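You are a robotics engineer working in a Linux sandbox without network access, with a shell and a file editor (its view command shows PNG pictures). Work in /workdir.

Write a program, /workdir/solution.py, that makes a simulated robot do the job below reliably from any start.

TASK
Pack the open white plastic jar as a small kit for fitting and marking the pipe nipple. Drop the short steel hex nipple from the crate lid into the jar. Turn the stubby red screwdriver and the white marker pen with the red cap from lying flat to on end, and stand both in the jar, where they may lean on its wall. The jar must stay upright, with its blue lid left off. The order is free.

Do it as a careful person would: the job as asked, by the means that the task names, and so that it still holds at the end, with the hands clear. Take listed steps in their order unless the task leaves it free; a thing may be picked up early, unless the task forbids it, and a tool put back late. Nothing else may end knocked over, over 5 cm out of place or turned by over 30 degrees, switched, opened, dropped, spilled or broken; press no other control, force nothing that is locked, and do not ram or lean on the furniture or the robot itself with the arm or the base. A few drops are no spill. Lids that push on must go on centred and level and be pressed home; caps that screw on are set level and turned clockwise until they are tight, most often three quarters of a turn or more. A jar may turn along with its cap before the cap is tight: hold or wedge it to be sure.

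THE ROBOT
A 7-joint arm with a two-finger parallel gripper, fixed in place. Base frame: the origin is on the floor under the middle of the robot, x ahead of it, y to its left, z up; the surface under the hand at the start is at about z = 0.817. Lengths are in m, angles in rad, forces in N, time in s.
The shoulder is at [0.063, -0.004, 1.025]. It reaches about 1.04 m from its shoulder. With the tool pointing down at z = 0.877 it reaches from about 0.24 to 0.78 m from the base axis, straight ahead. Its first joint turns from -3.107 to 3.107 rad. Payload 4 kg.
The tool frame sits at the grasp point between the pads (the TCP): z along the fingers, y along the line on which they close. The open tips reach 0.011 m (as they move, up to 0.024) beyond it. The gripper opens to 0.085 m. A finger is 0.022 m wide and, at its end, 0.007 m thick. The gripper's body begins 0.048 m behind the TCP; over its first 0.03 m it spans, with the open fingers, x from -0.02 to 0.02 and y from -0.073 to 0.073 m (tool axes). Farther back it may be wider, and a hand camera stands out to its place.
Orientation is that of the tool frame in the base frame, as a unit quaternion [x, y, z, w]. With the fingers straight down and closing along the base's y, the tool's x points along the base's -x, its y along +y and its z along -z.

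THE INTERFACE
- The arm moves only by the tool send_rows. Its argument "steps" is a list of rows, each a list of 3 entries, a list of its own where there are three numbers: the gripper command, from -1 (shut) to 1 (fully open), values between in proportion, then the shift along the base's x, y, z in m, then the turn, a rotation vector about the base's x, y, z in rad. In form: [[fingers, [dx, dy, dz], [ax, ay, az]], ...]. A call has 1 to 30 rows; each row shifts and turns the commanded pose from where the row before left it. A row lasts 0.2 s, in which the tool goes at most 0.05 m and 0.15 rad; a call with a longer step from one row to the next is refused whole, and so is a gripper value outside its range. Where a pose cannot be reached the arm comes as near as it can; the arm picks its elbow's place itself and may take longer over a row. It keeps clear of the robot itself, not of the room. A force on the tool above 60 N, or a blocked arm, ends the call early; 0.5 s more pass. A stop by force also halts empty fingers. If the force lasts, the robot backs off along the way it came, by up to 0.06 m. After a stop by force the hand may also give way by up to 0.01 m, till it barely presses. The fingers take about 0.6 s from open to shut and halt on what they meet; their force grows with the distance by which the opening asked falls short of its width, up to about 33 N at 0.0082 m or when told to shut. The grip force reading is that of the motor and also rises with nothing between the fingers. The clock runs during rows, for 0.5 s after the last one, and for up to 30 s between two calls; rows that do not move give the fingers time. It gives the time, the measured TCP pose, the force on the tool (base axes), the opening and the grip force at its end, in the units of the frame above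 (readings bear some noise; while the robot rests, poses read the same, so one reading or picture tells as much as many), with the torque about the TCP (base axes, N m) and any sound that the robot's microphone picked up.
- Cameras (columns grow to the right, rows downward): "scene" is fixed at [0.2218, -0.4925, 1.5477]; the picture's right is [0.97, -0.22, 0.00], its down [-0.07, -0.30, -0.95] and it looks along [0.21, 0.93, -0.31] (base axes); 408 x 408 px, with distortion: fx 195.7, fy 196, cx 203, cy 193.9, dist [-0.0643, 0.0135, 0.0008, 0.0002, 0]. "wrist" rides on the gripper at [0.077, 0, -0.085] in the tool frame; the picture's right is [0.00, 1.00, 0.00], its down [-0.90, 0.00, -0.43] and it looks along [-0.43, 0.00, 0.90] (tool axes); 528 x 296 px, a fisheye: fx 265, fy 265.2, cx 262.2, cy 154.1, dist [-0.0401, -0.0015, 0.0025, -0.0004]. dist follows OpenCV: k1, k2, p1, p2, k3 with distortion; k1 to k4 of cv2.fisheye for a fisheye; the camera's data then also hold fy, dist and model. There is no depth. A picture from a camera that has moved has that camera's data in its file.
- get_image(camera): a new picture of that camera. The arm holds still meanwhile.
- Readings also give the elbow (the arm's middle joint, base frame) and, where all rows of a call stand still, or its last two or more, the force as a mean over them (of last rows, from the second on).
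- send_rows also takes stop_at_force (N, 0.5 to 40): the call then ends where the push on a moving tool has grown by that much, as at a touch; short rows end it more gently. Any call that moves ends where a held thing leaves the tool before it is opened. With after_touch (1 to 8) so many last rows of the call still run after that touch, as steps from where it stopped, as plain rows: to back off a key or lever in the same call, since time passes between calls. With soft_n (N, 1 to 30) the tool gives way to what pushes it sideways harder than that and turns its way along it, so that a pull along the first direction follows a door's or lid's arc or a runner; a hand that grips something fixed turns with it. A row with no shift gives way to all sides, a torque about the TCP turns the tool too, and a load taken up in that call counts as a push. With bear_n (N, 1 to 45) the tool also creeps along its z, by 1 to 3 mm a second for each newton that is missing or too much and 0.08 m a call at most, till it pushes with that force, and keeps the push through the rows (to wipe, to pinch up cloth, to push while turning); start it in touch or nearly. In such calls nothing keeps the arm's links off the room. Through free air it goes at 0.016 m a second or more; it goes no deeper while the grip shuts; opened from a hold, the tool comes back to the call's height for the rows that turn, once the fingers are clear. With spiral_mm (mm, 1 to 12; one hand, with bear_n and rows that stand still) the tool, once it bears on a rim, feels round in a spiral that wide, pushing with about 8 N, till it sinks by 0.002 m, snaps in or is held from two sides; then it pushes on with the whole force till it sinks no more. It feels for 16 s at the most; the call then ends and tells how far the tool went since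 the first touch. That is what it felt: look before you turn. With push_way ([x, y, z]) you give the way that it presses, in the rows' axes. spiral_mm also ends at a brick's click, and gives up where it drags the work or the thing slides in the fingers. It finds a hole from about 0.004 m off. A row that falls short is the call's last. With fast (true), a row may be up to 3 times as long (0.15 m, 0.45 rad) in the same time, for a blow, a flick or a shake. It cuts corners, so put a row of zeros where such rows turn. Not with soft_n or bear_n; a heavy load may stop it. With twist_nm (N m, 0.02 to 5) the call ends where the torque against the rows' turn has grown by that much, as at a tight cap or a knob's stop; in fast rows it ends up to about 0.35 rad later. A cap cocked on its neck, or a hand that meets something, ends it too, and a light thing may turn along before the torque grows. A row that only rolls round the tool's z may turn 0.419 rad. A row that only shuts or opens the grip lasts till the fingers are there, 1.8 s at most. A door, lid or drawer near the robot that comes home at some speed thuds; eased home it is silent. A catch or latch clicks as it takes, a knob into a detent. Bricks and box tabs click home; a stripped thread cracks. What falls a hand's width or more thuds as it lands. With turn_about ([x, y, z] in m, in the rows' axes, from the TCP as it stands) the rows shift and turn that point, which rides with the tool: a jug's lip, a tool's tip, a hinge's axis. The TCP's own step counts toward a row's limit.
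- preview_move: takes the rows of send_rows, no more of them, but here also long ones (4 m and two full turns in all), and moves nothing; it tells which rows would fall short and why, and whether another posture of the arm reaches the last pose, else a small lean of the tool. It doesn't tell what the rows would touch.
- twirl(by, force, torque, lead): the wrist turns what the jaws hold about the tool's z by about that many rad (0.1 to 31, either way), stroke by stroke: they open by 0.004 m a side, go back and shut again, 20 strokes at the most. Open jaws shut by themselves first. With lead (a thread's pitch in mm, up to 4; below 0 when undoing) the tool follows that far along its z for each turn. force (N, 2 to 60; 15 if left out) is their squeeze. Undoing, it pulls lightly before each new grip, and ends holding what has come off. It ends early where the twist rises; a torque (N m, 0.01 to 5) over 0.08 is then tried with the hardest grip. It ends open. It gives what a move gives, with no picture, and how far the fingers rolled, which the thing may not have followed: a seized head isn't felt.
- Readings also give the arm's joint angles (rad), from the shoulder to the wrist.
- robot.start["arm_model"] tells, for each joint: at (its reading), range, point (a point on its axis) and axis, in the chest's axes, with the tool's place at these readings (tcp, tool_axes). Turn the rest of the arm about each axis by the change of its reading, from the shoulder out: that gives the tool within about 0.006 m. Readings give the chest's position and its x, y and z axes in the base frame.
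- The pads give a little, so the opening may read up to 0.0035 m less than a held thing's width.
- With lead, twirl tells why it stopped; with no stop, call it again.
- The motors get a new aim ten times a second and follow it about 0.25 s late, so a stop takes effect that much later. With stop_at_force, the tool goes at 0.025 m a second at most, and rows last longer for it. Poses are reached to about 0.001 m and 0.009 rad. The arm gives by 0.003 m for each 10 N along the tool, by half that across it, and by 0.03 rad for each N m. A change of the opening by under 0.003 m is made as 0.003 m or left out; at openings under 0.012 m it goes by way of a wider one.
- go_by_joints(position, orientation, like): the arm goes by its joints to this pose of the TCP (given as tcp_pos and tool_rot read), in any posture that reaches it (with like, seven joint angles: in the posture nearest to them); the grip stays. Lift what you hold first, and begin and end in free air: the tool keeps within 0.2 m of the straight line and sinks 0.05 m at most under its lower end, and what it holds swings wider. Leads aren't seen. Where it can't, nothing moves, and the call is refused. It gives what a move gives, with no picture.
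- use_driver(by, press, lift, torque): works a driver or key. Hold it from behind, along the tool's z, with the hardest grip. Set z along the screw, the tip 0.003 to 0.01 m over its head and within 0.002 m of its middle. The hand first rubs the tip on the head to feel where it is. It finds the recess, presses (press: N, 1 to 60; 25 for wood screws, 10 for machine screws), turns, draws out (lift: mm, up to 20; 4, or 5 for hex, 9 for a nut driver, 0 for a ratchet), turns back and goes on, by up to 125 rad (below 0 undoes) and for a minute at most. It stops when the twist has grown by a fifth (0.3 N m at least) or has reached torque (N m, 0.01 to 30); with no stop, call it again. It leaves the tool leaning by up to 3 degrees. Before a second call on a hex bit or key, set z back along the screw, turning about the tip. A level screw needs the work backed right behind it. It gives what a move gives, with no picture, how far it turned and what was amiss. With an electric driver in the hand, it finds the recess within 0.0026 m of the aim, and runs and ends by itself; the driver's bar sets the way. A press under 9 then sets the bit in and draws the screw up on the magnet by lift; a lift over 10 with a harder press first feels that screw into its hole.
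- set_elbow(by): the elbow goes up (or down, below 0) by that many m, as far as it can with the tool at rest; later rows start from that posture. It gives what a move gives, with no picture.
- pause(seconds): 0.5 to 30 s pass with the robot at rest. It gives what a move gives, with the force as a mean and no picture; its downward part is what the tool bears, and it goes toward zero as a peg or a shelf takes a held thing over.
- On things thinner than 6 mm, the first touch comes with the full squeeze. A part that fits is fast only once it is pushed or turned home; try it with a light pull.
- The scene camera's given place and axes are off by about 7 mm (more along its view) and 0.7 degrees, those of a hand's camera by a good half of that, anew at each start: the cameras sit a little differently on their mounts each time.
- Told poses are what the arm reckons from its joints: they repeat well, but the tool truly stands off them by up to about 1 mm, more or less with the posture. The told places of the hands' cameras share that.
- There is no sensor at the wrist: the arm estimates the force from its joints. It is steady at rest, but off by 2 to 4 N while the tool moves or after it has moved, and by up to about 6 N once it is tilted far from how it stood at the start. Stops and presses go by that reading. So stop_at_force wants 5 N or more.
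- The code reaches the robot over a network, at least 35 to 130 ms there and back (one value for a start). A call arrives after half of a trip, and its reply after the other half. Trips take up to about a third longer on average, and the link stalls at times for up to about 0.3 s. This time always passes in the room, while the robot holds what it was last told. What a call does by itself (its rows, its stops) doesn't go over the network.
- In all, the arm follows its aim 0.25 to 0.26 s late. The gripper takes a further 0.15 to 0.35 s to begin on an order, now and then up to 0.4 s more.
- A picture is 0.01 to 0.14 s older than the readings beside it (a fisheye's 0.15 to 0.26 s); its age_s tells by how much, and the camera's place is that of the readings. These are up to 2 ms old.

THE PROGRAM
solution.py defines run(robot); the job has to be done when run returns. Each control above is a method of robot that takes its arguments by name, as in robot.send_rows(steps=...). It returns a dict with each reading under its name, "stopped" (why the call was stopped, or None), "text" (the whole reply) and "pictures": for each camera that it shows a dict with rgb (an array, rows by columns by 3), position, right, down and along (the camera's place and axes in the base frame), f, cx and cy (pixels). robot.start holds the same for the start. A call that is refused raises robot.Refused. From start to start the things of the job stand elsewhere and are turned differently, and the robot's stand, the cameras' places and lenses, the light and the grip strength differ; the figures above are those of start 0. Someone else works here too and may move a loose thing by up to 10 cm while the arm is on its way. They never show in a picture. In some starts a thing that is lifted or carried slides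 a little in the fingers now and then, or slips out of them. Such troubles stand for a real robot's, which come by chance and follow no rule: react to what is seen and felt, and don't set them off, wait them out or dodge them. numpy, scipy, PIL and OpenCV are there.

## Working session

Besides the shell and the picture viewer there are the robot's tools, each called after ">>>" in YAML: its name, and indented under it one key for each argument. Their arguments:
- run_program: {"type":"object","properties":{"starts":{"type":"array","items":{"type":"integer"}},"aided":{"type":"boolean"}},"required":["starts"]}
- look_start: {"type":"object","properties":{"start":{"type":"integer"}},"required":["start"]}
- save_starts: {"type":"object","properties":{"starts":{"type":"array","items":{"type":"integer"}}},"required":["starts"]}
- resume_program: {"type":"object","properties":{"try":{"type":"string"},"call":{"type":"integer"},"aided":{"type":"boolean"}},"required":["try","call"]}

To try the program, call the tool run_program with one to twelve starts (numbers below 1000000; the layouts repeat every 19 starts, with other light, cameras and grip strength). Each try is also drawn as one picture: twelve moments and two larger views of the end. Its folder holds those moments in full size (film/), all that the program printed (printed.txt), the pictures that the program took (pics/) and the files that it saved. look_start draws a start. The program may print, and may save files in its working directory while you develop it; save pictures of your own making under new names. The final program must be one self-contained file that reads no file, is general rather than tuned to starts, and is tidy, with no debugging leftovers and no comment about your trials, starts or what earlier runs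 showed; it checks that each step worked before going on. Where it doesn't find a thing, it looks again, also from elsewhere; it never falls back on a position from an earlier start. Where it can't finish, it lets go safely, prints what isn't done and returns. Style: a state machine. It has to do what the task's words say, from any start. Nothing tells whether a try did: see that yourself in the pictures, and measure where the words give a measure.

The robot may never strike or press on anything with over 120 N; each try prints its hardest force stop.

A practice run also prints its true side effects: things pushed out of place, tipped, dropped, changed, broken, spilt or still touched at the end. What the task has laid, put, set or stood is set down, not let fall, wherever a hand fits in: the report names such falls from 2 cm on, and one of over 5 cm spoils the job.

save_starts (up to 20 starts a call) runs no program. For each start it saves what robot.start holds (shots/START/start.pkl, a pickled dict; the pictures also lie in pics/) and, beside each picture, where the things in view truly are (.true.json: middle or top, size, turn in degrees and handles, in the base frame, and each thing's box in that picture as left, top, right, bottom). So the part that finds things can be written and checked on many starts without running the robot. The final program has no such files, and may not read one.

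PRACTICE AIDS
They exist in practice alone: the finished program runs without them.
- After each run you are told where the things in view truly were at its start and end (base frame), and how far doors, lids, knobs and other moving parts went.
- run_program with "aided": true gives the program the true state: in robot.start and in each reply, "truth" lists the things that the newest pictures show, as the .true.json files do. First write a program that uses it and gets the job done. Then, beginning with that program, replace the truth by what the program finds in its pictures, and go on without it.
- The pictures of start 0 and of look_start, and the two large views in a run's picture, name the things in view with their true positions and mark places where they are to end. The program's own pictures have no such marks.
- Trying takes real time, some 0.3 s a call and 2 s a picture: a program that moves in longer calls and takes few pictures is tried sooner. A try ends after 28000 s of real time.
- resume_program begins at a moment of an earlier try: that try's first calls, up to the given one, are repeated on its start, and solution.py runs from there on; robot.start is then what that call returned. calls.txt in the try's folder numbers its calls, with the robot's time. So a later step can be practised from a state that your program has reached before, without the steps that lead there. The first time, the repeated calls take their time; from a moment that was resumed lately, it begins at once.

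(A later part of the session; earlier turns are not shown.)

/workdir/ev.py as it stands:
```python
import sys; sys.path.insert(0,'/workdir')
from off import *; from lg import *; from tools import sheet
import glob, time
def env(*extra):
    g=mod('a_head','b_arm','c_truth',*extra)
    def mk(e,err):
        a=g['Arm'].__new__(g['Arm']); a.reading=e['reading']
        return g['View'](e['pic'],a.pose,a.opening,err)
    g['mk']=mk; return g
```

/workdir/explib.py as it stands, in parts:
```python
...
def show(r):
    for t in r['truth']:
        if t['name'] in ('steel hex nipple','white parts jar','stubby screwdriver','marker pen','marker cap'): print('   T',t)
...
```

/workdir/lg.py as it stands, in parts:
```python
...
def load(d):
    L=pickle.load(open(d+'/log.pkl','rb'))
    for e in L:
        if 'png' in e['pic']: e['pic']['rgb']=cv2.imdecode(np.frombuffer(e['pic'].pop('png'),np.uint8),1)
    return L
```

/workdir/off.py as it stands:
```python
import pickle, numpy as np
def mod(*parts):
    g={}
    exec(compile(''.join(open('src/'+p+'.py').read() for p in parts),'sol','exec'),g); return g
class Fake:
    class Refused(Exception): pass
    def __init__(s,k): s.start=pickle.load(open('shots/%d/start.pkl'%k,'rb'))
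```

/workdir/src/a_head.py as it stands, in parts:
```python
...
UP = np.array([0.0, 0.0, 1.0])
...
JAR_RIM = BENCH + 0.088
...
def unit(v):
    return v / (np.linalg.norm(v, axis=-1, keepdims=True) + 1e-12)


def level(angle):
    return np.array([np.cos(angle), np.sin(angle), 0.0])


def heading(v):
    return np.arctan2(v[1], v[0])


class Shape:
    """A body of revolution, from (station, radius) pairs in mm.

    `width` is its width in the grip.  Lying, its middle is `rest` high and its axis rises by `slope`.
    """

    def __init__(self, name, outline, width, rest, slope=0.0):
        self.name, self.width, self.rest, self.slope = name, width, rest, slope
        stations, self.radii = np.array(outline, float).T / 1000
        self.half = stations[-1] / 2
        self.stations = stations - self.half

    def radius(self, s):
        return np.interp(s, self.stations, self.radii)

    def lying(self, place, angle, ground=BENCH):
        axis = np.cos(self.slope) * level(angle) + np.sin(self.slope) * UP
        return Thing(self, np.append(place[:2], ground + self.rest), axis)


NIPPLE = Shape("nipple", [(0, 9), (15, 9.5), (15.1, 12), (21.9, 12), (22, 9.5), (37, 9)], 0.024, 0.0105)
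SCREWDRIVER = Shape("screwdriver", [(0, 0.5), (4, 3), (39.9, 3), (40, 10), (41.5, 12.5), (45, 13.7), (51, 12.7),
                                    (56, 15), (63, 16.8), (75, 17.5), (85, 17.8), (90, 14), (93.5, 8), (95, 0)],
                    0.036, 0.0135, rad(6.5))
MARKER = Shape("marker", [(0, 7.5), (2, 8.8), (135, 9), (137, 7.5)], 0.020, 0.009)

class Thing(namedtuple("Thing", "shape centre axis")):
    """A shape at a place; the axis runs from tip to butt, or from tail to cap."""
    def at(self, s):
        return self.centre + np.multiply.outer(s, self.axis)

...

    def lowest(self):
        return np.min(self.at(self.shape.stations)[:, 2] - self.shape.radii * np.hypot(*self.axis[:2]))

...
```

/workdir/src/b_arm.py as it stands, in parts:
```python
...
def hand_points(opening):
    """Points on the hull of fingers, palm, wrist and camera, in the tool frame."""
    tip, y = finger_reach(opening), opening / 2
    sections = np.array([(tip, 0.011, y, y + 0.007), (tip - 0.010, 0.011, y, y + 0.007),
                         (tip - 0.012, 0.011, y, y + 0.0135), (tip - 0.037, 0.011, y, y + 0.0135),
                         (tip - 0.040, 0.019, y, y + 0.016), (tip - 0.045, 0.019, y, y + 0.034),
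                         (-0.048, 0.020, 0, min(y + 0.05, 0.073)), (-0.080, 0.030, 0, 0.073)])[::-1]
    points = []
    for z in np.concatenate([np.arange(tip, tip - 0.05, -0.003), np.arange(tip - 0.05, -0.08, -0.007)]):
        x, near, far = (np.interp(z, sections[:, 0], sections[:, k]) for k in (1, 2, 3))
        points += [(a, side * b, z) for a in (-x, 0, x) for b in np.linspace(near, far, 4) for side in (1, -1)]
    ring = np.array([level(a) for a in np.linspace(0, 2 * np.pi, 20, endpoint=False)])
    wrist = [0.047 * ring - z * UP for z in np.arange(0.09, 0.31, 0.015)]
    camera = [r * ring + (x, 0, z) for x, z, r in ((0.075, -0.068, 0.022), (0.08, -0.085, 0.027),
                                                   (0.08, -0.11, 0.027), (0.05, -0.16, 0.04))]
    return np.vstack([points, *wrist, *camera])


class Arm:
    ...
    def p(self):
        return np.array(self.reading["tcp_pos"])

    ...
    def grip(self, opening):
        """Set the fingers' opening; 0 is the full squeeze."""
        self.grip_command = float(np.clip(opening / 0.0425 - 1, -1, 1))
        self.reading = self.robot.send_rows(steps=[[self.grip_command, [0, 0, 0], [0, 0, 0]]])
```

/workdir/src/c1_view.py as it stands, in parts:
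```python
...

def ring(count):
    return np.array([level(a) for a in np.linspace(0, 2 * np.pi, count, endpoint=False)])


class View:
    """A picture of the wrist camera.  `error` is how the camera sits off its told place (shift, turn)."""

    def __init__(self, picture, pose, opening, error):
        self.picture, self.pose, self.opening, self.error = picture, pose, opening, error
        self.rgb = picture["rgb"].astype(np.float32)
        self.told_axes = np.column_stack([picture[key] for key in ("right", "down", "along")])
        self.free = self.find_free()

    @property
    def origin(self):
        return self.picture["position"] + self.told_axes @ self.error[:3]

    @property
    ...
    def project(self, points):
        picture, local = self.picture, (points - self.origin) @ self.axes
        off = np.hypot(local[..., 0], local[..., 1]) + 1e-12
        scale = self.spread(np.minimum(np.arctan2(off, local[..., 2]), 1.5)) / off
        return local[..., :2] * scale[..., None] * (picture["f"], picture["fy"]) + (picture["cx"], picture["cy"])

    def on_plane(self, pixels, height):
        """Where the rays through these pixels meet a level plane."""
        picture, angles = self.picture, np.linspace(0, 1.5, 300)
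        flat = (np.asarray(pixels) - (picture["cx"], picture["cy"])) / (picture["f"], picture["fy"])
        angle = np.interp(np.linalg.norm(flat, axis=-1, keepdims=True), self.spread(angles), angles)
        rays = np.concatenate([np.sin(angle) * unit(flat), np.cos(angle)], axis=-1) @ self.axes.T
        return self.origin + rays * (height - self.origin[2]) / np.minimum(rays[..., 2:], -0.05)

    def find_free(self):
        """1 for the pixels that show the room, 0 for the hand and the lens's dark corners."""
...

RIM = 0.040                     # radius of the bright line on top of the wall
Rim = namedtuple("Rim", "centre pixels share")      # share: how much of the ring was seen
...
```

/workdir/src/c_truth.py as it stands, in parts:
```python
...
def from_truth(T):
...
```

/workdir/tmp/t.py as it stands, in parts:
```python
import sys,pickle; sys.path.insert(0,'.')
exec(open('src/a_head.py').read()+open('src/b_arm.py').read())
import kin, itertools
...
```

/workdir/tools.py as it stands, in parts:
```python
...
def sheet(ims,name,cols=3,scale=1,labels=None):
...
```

```bash
cd /workdir && python3 - <<'E'
def sub(f,a,b):
    s=open(f).read(); assert s.count(a)==1,(f,a,s.count(a)); open(f,'w').write(s.replace(a,b))
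sub('src/c1_view.py','RIM = 0.040  ','RIM = 0.0402 ')
sub('src/c1_view.py','''        self.free = self.find_free()
''','''        self.free = self.find_free()
        red, green, blue = self.rgb.transpose(2, 0, 1)
        excess = red - green - 0.6 * np.maximum(green - blue, 0)
        self.red = np.clip(np.minimum((excess / (red + green + 20) - 0.1) / 0.15,
                                      excess / (0.8 * np.maximum(cv2.dilate(excess, np.ones((5, 5))), 1))), 0, 1)
''')
sub('src/a_head.py','''    `width` is its width in the grip.''','''    `red` lists its red stretches and `width` is its width in the grip.''')
sub('src/a_head.py','def __init__(self, name, outline, width, rest, slope=0.0):','def __init__(self, name, outline, red, width, rest, slope=0.0):')
sub('src/a_head.py','''        self.half = stations[-1] / 2
''','''        self.red = [any(a < 1000 * s < b for a, b in red) for s in (stations[1:] + stations[:-1]) / 2]
        self.half = stations[-1] / 2
''')
sub('src/a_head.py','(37, 9)], 0.024','(37, 9)], [], 0.024')
sub('src/a_head.py','                    0.036, 0.0135','                    [(40, 51), (85, 95)], 0.036, 0.0135')
sub('src/a_head.py','[(0, 7.5), (2, 8.8), (135, 9), (137, 7.5)], 0.020','[(0, 7), (12, 7.5), (12.1, 8.6), (52, 8.6), (93, 8.6), (93.1, 9), (115, 9), (137, 8)],\n               [(0, 12), (93, 137)], 0.020')
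E
cat > src/c2_rod.py <<'E'


# ------------------------------------------------------------------ finding the rods

class Patch:
    """The part of a view round a point, at about a millimetre a pixel, to compare models with."""

    FINE = 4                    # models are drawn this many times finer

    def __init__(self, view, points, margin):
        self.view = view
        per_metre = view.picture["f"] / np.linalg.norm(points.mean(axis=0) - view.origin)
        self.scale = min(1.0, 1000 / per_metre)
        pixels, limit = view.project(points), view.red.shape[::-1]
        self.corner = np.clip(pixels.min(axis=0) - margin * per_metre, 0, np.subtract(limit, 8)).astype(int)
        far = np.clip(pixels.max(axis=0) + margin * per_metre, self.corner + 8, limit).astype(int)
        window = np.s_[self.corner[1]:far[1], self.corner[0]:far[0]]
        self.red, self.free = (cv2.resize(image[window], None, fx=self.scale, fy=self.scale, interpolation=cv2.INTER_AREA)
                               for image in (view.red, view.free))

    def draw(self, things):
        """How red each pixel would be with these things in view."""
        canvas, pieces = np.zeros(np.multiply(self.red.shape, self.FINE), np.uint8), []
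        for thing in things:
            pixels = (self.view.project(thing.hoops()) - self.corner + 0.5) * self.scale * self.FINE - 0.5
            pixels = (8 * pixels).astype(np.int32)
            middles = thing.at((thing.shape.stations[1:] + thing.shape.stations[:-1]) / 2)
            distances = np.linalg.norm(middles - self.view.origin, axis=1)
            pieces += [(distances[k], pixels[k:k + 2].reshape(-1, 2), red) for k, red in enumerate(thing.shape.red)]
        for _, pixels, red in sorted(pieces, key=lambda piece: -piece[0]):
            cv2.fillConvexPoly(canvas, cv2.convexHull(pixels), 255 * red, shift=3)
        return cv2.resize(canvas, self.red.shape[::-1], interpolation=cv2.INTER_AREA).astype(np.float32) / 255

    def misfit(self, things, blur):
        return cv2.GaussianBlur((self.draw(things) - self.red) * self.free, (0, 0), blur).ravel()


def fit_rod(patches, rod, spreads, others=(), blurs=(3, 1.2)):
    """Move the rod till its red parts match.  Each spread is a likely move: (shift of middle, change of axis)."""
    spreads = np.reshape(spreads, (-1, 6))
    steps = 0.0005 / np.linalg.norm(spreads * (1, 1, 1, 0.04, 0.04, 0.04), axis=1)

    def moved(x):
        move = x @ spreads
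        return Thing(rod.shape, rod.centre + move[:3], unit(rod.axis + move[3:]))

    def misfit(x, blur):
        return np.concatenate([0.5 * patch.misfit([moved(x), *others], blur) for patch in patches] + [x])

    x = np.zeros(len(spreads))
    for blur in blurs:
        now = misfit(x, blur)
        for _ in range(6):
            slopes = np.array([(misfit(x + step, blur) - now) / step.sum() for step in np.diag(steps)])
            change = np.linalg.solve(slopes @ slopes.T, -slopes @ now)
            trials = [(x + share * change, misfit(x + share * change, blur)) for share in (1, 2)]
            best = min(trials, key=lambda trial: trial[1] @ trial[1])
            if best[1] @ best[1] > 0.998 * now @ now:
                break
            x, now = best
    return moved(x), now @ now


def red_match(patches, rod, others=()):
    """The overlap (0 to 1) of the red that is seen at the rod with the red that it should show."""
    both = either = 0.0
    for patch in patches:
        rest = patch.draw(others)
        own = np.maximum(patch.draw([rod, *others]) - rest, 0) * patch.free
        seen = np.maximum(patch.red - rest, 0) * patch.free * cv2.dilate(own, np.ones((7, 7)))
        both, either = both + np.minimum(own, seen).sum(), either + np.maximum(own, seen).sum()
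    return both / max(either, 40.0 * len(patches))


def level_moves(rod, shift, turn):
    """The spreads of a thing that may slide and swivel on the ground."""
    return [(shift, 0, 0, 0, 0, 0), (0, shift, 0, 0, 0, 0), (0, 0, 0, *(turn * np.cross(UP, rod.axis)))]


def free_moves(rod, shift, turn):
    side = unit(np.cross(UP + 1e-6, rod.axis))
    return [(*way, 0, 0, 0) for way in shift * np.eye(3)] + [(0, 0, 0, *(turn * way))
                                                            for way in (side, np.cross(rod.axis, side))]
E
python3 - <<'E'
f='/workdir/src/a_head.py'; s=open(f).read()
s=s.replace('''    def lowest(self):''','''    def hoops(self):
        """Points round it at each station."""
        side = unit(np.cross(UP + 1e-6, self.axis))
        ways = HOOP[:, :2] @ np.array([side, np.cross(self.axis, side)])
        return self.at(self.shape.stations)[:, None] + self.shape.radii[:, None, None] * ways

    def lowest(self):''')
s=s.replace('''class Shape:''','''def ring(count):
    return np.array([level(a) for a in np.linspace(0, 2 * np.pi, count, endpoint=False)])


HOOP = ring(20)


class Shape:''')
open(f,'w').write(s)
f='/workdir/src/c1_view.py'; s=open(f).read()
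s=s.replace('''def ring(count):
    return np.array([level(a) for a in np.linspace(0, 2 * np.pi, count, endpoint=False)])


''','')
s+='''

def fit_camera(views, rims, jar):
    """Set the views' shared camera error so that all of them show one rim; gives its middle and the misfit."""
    error = views[0].error

    def misses(x):
        error[:] = x[:6]
        rings = [np.linalg.norm(view.on_plane(rim.pixels, JAR_RIM)[:, :2] - x[6:], axis=1) - RIM
                 for view, rim in zip(views, rims)]
        return np.concatenate([*rings, 0.002 * x[:6] / (0.004, 0.004, 0.008, 0.008, 0.008, 0.008)])

    x = least_squares(misses, np.append(np.zeros(6), jar[:2]), x_scale=0.001).x
    return np.append(x[6:], JAR_RIM), np.sqrt(np.mean(misses(x) ** 2))
'''
open(f,'w').write(s)
f='/workdir/src/b_arm.py'; s=open(f).read()
s=s.replace('''    ring = np.array([level(a) for a in np.linspace(0, 2 * np.pi, 20, endpoint=False)])
''','').replace('0.047 * ring','0.047 * HOOP').replace('r * ring','r * HOOP')
open(f,'w').write(s)
E
cat >> ev.py <<'E'
def calib(g,d):
    L=load(d); err=np.zeros(6); tj=g['from_truth'](L[1]['truth']).get('jar')
    C=[e for e in L if e['state']=='calibrate']; tj=g['from_truth'](C[0]['truth'])['jar']
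    vs=[g['mk'](e,err) for e in C]; rs=[g['find_rim'](v,tj,.02,True) for v in vs]
    j,m=g['fit_camera'](vs,rs,tj)
    return L,err,j-tj
def overlay(g,v,things,k=4,margin=.015,gamma=1):
    P=np.vstack([t.hoops().reshape(-1,3) for t in things]); px=v.project(P); m=margin*265/np.linalg.norm(P.mean(0)-v.origin)
    a=np.clip(px.min(0)-m,0,(520,288)).astype(int); b=np.clip(px.max(0)+m,a+4,(528,296)).astype(int)
    if k>20: k=k/max(b-a)
    im=cv2.resize((255*(v.rgb[a[1]:b[1],a[0]:b[0]]/255)**gamma).astype(np.uint8),None,fx=k,fy=k,interpolation=cv2.INTER_CUBIC)
    lab=np.zeros(im.shape[:2],np.uint8); pieces=[]
    for t in things:
        q=((v.project(t.hoops())-a+.5)*k-.5).round().astype(np.int32); mid=t.at((t.shape.stations[1:]+t.shape.stations[:-1])/2)
        pieces+=[(np.linalg.norm(mid[i]-v.origin),q[i:i+2].reshape(-1,2),1+r) for i,r in enumerate(t.shape.red)]
    for _,q,c in sorted(pieces,key=lambda p:-p[0]): cv2.fillConvexPoly(lab,cv2.convexHull(q),int(c))
    e=(lab!=np.roll(lab,1,0))|(lab!=np.roll(lab,1,1)); im[e]=(0,255,0)
    return im
E
cat > tmp/t6.py <<'E'
import sys; sys.path.insert(0,'.')
from ev import *
g=env('c1_view','c2_rod'); globals().update(g)
ims=[]
for d in sorted(glob.glob('runs/015*')):
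    L,err,dj=calib(g,d); print(d,(dj*1000).round(1))
    for i,e in enumerate(L):
        if e['state'] in('locate','pick') and e['shape']!='nipple':
            sh=SCREWDRIVER if e['shape'][0]=='s' else MARKER; T=from_truth(e['truth']).get(sh)
            if T is None or i>34: continue
            v=mk(e,err); t0=time.process_time(); r=sh.lying(T.centre+(.003,-.003,0),heading(T.axis)+.1); P=[Patch(v,r.hoops().reshape(-1,3),.015)]
            f,c=fit_rod(P,r,level_moves(r,.01,.3)); dd=(f.centre-T.centre)*1000
            print('  ',i,e['state'],sh.name[:3],'along %.1f side %.1f hd %.1f match %.2f t %.2f'%(dd@level(heading(T.axis)),dd@level(heading(T.axis)+np.pi/2),np.degrees((heading(f.axis)-heading(T.axis)+3)%(2*np.pi)-3),red_match(P,f),time.process_time()-t0))
            if e['state']=='pick' and L[i+1]['state']!='pick' or (L[i+1]['state']=='pick' and e['state']=='locate'): ims.append(overlay(g,v,[f],380))
sheet(ims[:16],'tmp/a.png',4)
E
python3 tmp/t6.py | awk 'NR<=45'
```

```text
runs/015_start2 [1.2 0.4 0. ]
   17 locate scr along 2.1 side 1.6 hd -0.9 match 0.62 t 0.01
   18 locate scr along 2.7 side 1.5 hd -1.3 match 0.66 t 0.01
   19 locate scr along 2.4 side 1.5 hd -0.5 match 0.63 t 0.02
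   20 pick scr along 2.0 side 0.7 hd 0.5 match 0.66 t 0.05
   21 pick scr along 2.3 side 0.7 hd 0.6 match 0.67 t 0.05
   22 locate scr along 2.0 side 1.4 hd -0.6 match 0.62 t 0.04
   23 locate scr along 2.0 side 1.3 hd -1.9 match 0.65 t 0.04
   24 locate scr along 2.1 side 1.6 hd -1.0 match 0.64 t 0.05
   25 pick scr along 1.9 side 1.2 hd -1.0 match 0.66 t 0.04
   26 pick scr along 1.8 side 1.5 hd -0.8 match 0.68 t 0.06
   32 locate mar along -0.8 side -0.3 hd -0.7 match 0.84 t 0.07
   33 locate mar along -0.9 side 0.1 hd -0.7 match 0.86 t 0.09
   34 locate mar along -0.1 side 0.1 hd -0.6 match 0.83 t 0.12
runs/015_start3 [ 1.  -0.9  0. ]
   17 locate scr along 1.9 side 1.6 hd -1.7 match 0.65 t 0.03
   18 locate scr along 2.1 side 1.8 hd -0.4 match 0.66 t 0.02
   19 locate scr along 2.0 side 1.0 hd -1.5 match 0.67 t 0.02
   20 pick scr along 2.0 side 1.7 hd -0.4 match 0.72 t 0.03
   21 pick scr along 1.9 side 1.8 hd -0.3 match 0.73 t 0.03
   22 locate scr along 3.5 side 1.3 hd -1.6 match 0.64 t 0.02
   23 locate scr along 3.4 side 1.3 hd -0.6 match 0.68 t 0.02
   24 locate scr along 2.9 side 1.4 hd -1.7 match 0.66 t 0.02
   25 pick scr along 2.8 side 0.7 hd -0.3 match 0.69 t 0.02
   26 pick scr along 2.8 side 1.0 hd -0.2 match 0.70 t 0.02
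   32 locate mar along -0.7 side 1.5 hd -0.8 match 0.83 t 0.04
   33 locate mar along -0.8 side 1.9 hd -0.7 match 0.85 t 0.04
   34 locate mar along 0.1 side 1.9 hd -0.6 match 0.83 t 0.05
runs/015_start5 [-1.6 -1.4  0. ]
   17 locate scr along 4.0 side 0.1 hd 0.1 match 0.63 t 0.02
   18 locate scr along 3.8 side 0.7 hd -0.1 match 0.63 t 0.02
   19 locate scr along 3.8 side 0.4 hd -1.2 match 0.65 t 0.01
   20 pick scr along 4.3 side 0.8 hd -1.2 match 0.70 t 0.02
   21 pick scr along -0.1 side 0.3 hd -2.3 match 0.63 t 0.01
   22 locate scr along 3.9 side 0.4 hd 0.6 match 0.65 t 0.01
   23 locate scr along 3.4 side 0.6 hd -0.9 match 0.63 t 0.01
   24 locate scr along 3.2 side 0.4 hd -1.9 match 0.65 t 0.02
   25 pick scr along 4.1 side 0.6 hd 0.3 match 0.69 t 0.02
   26 pick scr along 3.6 side 0.8 hd 0.1 match 0.71 t 0.02
   27 locate scr along 2.8 side -0.5 hd -1.9 match 0.62 t 0.03
   28 locate scr along 3.2 side -0.6 hd -2.4 match 0.63 t 0.02
   29 locate scr along 3.2 side -1.2 hd -0.5 match 0.66 t 0.01
   30 pick scr along 2.5 side -1.1 hd 0.3 match 0.68 t 0.01
   31 pick scr along 2.3 side -0.7 hd 0.6 match 0.70 t 0.02
runs/015_start6 [ 1.8 -1.7  0. ]
```

View /workdir/tmp/a.png

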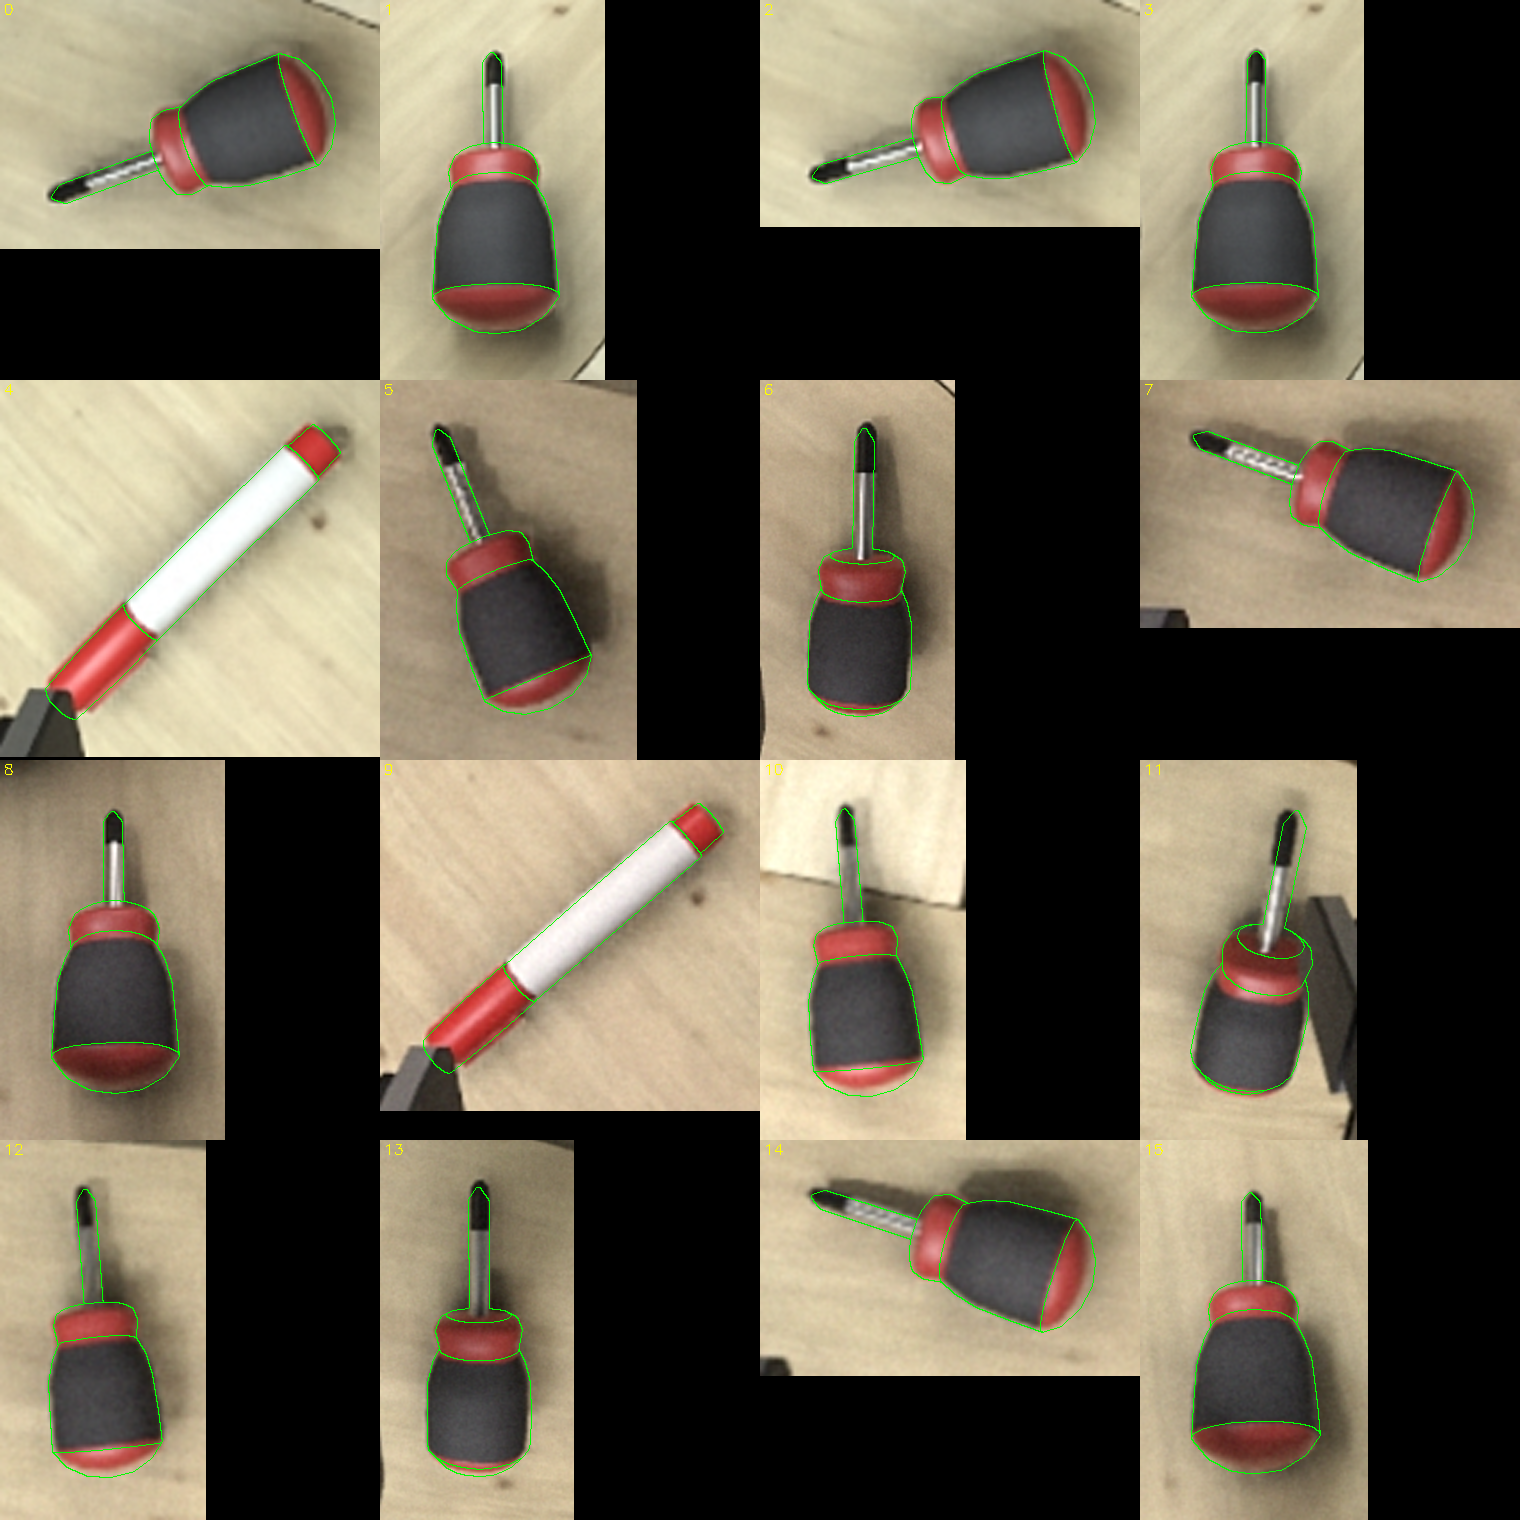

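```bash
cd /workdir && cat build.sh && wc -l src/* && cat src/a_head.py src/b_arm.py
```

```text
#!/bin/bash
cd /workdir/src
case $1 in
 truth) cat a_head.py b_arm.py c_truth.py d_plan.py e_job.py z_debug.py $2 > ../solution.py;;
 debug) cat a_head.py b_arm.py c_eyes.py d_plan.py e_job.py z_debug.py $2 > ../solution.py;;
 final) cat a_head.py b_arm.py c_eyes.py d_plan.py e_job.py > ../solution.py;;
esac
python3 -m py_compile ../solution.py
  107 src/a_head.py
  150 src/b_arm.py
  148 src/c1_view.py
   83 src/c2_rod.py
   55 src/c_truth.py
  228 src/d_plan.py
  308 src/e_job.py
   38 src/z_debug.py
 1117 total
"""Pack the open jar: drop the hex nipple in, then stand the screwdriver and the marker in it.

A rod (screwdriver, marker) is gripped near one end with the hand slanted along it, so that
pitching the hand by a right angle brings it on end.  A rod that lies badly for that is first
turned on the bench.  Things are found with the wrist camera, and every step is checked.
"""
from collections import namedtuple

import cv2
import numpy as np
from scipy.optimize import least_squares
from scipy.spatial.transform import Rotation

rad = np.radians
UP = np.array([0.0, 0.0, 1.0])

BENCH = 0.817                   # height of the plank that the jar stands on
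LID = BENCH - 0.017             # height of the crate lid between the planks
JAR_RIM = BENCH + 0.088
JAR_FLOOR = BENCH + 0.004
JAR_BORE, JAR_LIP, JAR_RADIUS = 0.039, 0.041, 0.044


# ------------------------------------------------------------------ things

def unit(v):
    return v / (np.linalg.norm(v, axis=-1, keepdims=True) + 1e-12)


def level(angle):
    return np.array([np.cos(angle), np.sin(angle), 0.0])


def heading(v):
    return np.arctan2(v[1], v[0])


def ring(count):
    return np.array([level(a) for a in np.linspace(0, 2 * np.pi, count, endpoint=False)])


HOOP = ring(20)


class Shape:
    """A body of revolution, from (station, radius) pairs in mm.

    `red` lists its red stretches and `width` is its width in the grip.  Lying, its middle is `rest` high and its axis rises by `slope`.
    """

    def __init__(self, name, outline, red, width, rest, slope=0.0):
        self.name, self.width, self.rest, self.slope = name, width, rest, slope
        stations, self.radii = np.array(outline, float).T / 1000
        self.red = [any(a < 1000 * s < b for a, b in red) for s in (stations[1:] + stations[:-1]) / 2]
        self.half = stations[-1] / 2
        self.stations = stations - self.half

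    def radius(self, s):
        return np.interp(s, self.stations, self.radii)

    def lying(self, place, angle, ground=BENCH):
        axis = np.cos(self.slope) * level(angle) + np.sin(self.slope) * UP
        return Thing(self, np.append(place[:2], ground + self.rest), axis)


NIPPLE = Shape("nipple", [(0, 9), (15, 9.5), (15.1, 12), (21.9, 12), (22, 9.5), (37, 9)], [], 0.024, 0.0105)
SCREWDRIVER = Shape("screwdriver", [(0, 0.5), (4, 3), (39.9, 3), (40, 10), (41.5, 12.5), (45, 13.7), (51, 12.7),
                                    (56, 15), (63, 16.8), (75, 17.5), (85, 17.8), (90, 14), (93.5, 8), (95, 0)],
                    [(40, 51), (85, 95)], 0.036, 0.0135, rad(6.5))
MARKER = Shape("marker", [(0, 7), (12, 7.5), (12.1, 8.6), (52, 8.6), (93, 8.6), (93.1, 9), (115, 9), (137, 8)],
               [(0, 12), (93, 137)], 0.020, 0.009)


class Thing(namedtuple("Thing", "shape centre axis")):
    """A shape at a place; the axis runs from tip to butt, or from tail to cap."""

    def at(self, s):
        return self.centre + np.multiply.outer(s, self.axis)

    def balls(self):
        """Centres and radii of balls that fill it."""
        s = np.linspace(-self.shape.half, self.shape.half, int(self.shape.half / 0.003))
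        r = self.shape.radius(s)
        inner = self.shape.half - 0.6 * r
        return self.at(np.clip(s, -inner, inner)), r

    def hoops(self):
        """Points round it at each station."""
        side = unit(np.cross(UP + 1e-6, self.axis))
        ways = HOOP[:, :2] @ np.array([side, np.cross(self.axis, side)])
        return self.at(self.shape.stations)[:, None] + self.shape.radii[:, None, None] * ways

    def lowest(self):
        return np.min(self.at(self.shape.stations)[:, 2] - self.shape.radii * np.hypot(*self.axis[:2]))

    def highest(self):
        return np.max(self.at(self.shape.stations)[:, 2] + self.shape.radii * np.hypot(*self.axis[:2]))

    def lean(self):
        return np.arccos(min(1.0, abs(self.axis[2])))

    def in_tool(self, pose):
        return Thing(self.shape, (self.centre - pose.p) @ pose.R, self.axis @ pose.R)

    def in_base(self, pose):
        return Thing(self.shape, pose.p + pose.R @ self.centre, pose.R @ self.axis)


# ------------------------------------------------------------------ the arm

class Pose(namedtuple("Pose", "p yaw tilt bank", defaults=[0.0])):
    """A TCP pose.  The camera faces `yaw`; `tilt` swings the fingers that way and `bank` to the left of it."""

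    @property
    def R(self):
        ahead, s, c = level(self.yaw), np.sin(self.tilt), np.cos(self.tilt)
        up = np.cos(self.bank) * UP - np.sin(self.bank) * level(self.yaw + np.pi / 2)
        return np.column_stack([-c * ahead - s * up, np.cross(up, ahead), s * ahead - c * up])

    def shifted(self, by):
        return self._replace(p=self.p + by)


def finger_reach(opening):
    """How far the finger tips lie beyond the TCP."""
    return np.sqrt(0.0572 ** 2 - (opening / 2 - 0.005) ** 2) - 0.0322


def hand_points(opening):
    """Points on the hull of fingers, palm, wrist and camera, in the tool frame."""
    tip, y = finger_reach(opening), opening / 2
    sections = np.array([(tip, 0.011, y, y + 0.007), (tip - 0.010, 0.011, y, y + 0.007),
                         (tip - 0.012, 0.011, y, y + 0.0135), (tip - 0.037, 0.011, y, y + 0.0135),
                         (tip - 0.040, 0.019, y, y + 0.016), (tip - 0.045, 0.019, y, y + 0.034),
                         (-0.048, 0.020, 0, min(y + 0.05, 0.073)), (-0.080, 0.030, 0, 0.073)])[::-1]
    points = []
    for z in np.concatenate([np.arange(tip, tip - 0.05, -0.003), np.arange(tip - 0.05, -0.08, -0.007)]):
        x, near, far = (np.interp(z, sections[:, 0], sections[:, k]) for k in (1, 2, 3))
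        points += [(a, side * b, z) for a in (-x, 0, x) for b in np.linspace(near, far, 4) for side in (1, -1)]
    wrist = [0.047 * HOOP - z * UP for z in np.arange(0.09, 0.31, 0.015)]
    camera = [r * HOOP + (x, 0, z) for x, z, r in ((0.075, -0.068, 0.022), (0.08, -0.085, 0.027),
                                                   (0.08, -0.11, 0.027), (0.05, -0.16, 0.04))]
    return np.vstack([points, *wrist, *camera])


class Arm:
    """Moves the tool, and knows which poses the joints allow."""

    def __init__(self, robot):
        self.robot, self.reading, self.grip_command = robot, robot.start, 1.0
        model = robot.start["arm_model"]
        joints = np.array(model["point"])
        self.shoulder = np.array(robot.start["chest position"]) + (*joints[0, :2], joints[1, 2])
        self.links = np.linalg.norm(np.diff([*joints[1::2], model["tcp"]], axis=0), axis=1)
        self.limits = np.array(model["range"])

    @property
    def p(self):
        return np.array(self.reading["tcp_pos"])

    @property
    def R(self):
        return Rotation.from_quat(self.reading["tool_rot"]).as_matrix()

    @property
    def opening(self):
        return self.reading["grip_width"]

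    @property
    def pose(self):
        R = self.R
        yaw = heading(R[:, 1]) - np.pi / 2
        return Pose(self.p, yaw, np.arctan2(R[:, 2] @ level(yaw), -R[2, 2]))

    def polar(self, point):
        """Bearing and distance of a point from the arm's first axis."""
        offset = point[:2] - self.shoulder[:2]
        return heading(offset), np.linalg.norm(offset)

    def joints(self, pose):
        """Joint angles with the elbow straight up, or None out of reach."""
        upper, fore, hand = self.links
        R = pose.R
        wrist = pose.p - hand * R[:, 2] - self.shoulder
        bend = (wrist @ wrist - upper ** 2 - fore ** 2) / (2 * upper * fore)
        if abs(bend) > 1:
            return None
        turn, elbow = heading(wrist), np.arccos(bend)
        lift = np.arctan2(np.hypot(*wrist[:2]), wrist[2]) - np.arctan2(fore * np.sin(elbow), upper + fore * bend)
        forearm = Pose(None, turn, np.pi - lift - elbow).R
        W = forearm.T @ R
        return np.array([turn, lift, 0, elbow, -heading(W[:, 2]), np.arccos(W[2, 2]), np.arctan2(W[2, 1], W[2, 0])])

    def slack(self, *poses):
        """The least room (rad) that any joint has left, to its end or to a stretched elbow or wrist."""
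        least = np.inf
        for pose in poses:
            q = self.joints(pose)
            if q is None:
                return -1.0
            least = min(least, np.min(q - self.limits[:, 0]), np.min(self.limits[:, 1] - q), q[3] - 0.2, q[5] - 0.2)
        return least

    def sweep(self, a, b):
        """Poses from a to b round the arm's first axis, never rolling the wrist through its stop."""
        def spread(pose):
            bearing, distance = self.polar(pose.p)
            return np.array([bearing, distance, pose.p[2], (pose.yaw - bearing) % (2 * np.pi), pose.tilt])
        start, end = spread(a), spread(b)
        change = end - start
        way = np.linalg.norm([change[0] * max(start[1], end[1]), change[1], change[2]])
        count = int(max(way / 0.03, np.hypot(change[0] + change[3], change[4]) / 0.11)) + 1
        return [Pose(np.append(self.shoulder[:2] + distance * level(bearing)[:2], z), bearing + roll, tilt)
                for bearing, distance, z, roll, tilt in np.linspace(start, end, count + 1)]

    def follow(self, poses, step=0.04, turn=0.14, **options):
        """Go through the poses in straight pieces; tells whether the last one was reached unstopped."""
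        rows, p, R = [], self.p, self.R
        for pose in poses:
            shift, spin = pose.p - p, Rotation.from_matrix(pose.R @ R.T).as_rotvec()
            count = int(max(np.linalg.norm(shift) / step, np.linalg.norm(spin) / turn)) + 1
            rows += [[self.grip_command, (shift / count).tolist(), (spin / count).tolist()]] * count
            p, R = pose.p, pose.R
        if not options:
            rows.append([self.grip_command, [0, 0, 0], [0, 0, 0]])
        for first in range(0, len(rows), 30):
            self.reading = self.robot.send_rows(steps=rows[first:first + 30], **options)
            if self.reading["stopped"]:
                return False
        return self.is_at(poses[-1])

    def lower(self, pose, force=6):
        """Go down to the pose or to a touch; an early stop counts only when it comes again at once."""
        for _ in range(5):
            height = self.p[2]
            self.follow([pose], stop_at_force=force)
            if self.p[2] < pose.p[2] + 0.007 or self.p[2] > height - 0.0015 or self.opening < 0.003:
                break

    def is_at(self, pose):
        return np.linalg.norm(self.p - pose.p) < 0.004 and Rotation.from_matrix(pose.R @ self.R.T).magnitude() < 0.03

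    def swing(self, pose):
        """Go by the joints, in free air, into the posture with the elbow up."""
        like = self.joints(pose)
        try:
            self.reading = self.robot.go_by_joints(position=pose.p.tolist(), like=like.tolist(),
                                                   orientation=Rotation.from_matrix(pose.R).as_quat().tolist())
        except self.robot.Refused:
            return False
        return self.is_at(pose)

    def grip(self, opening):
        """Set the fingers' opening; 0 is the full squeeze."""
        self.grip_command = float(np.clip(opening / 0.0425 - 1, -1, 1))
        self.reading = self.robot.send_rows(steps=[[self.grip_command, [0, 0, 0], [0, 0, 0]]])
```

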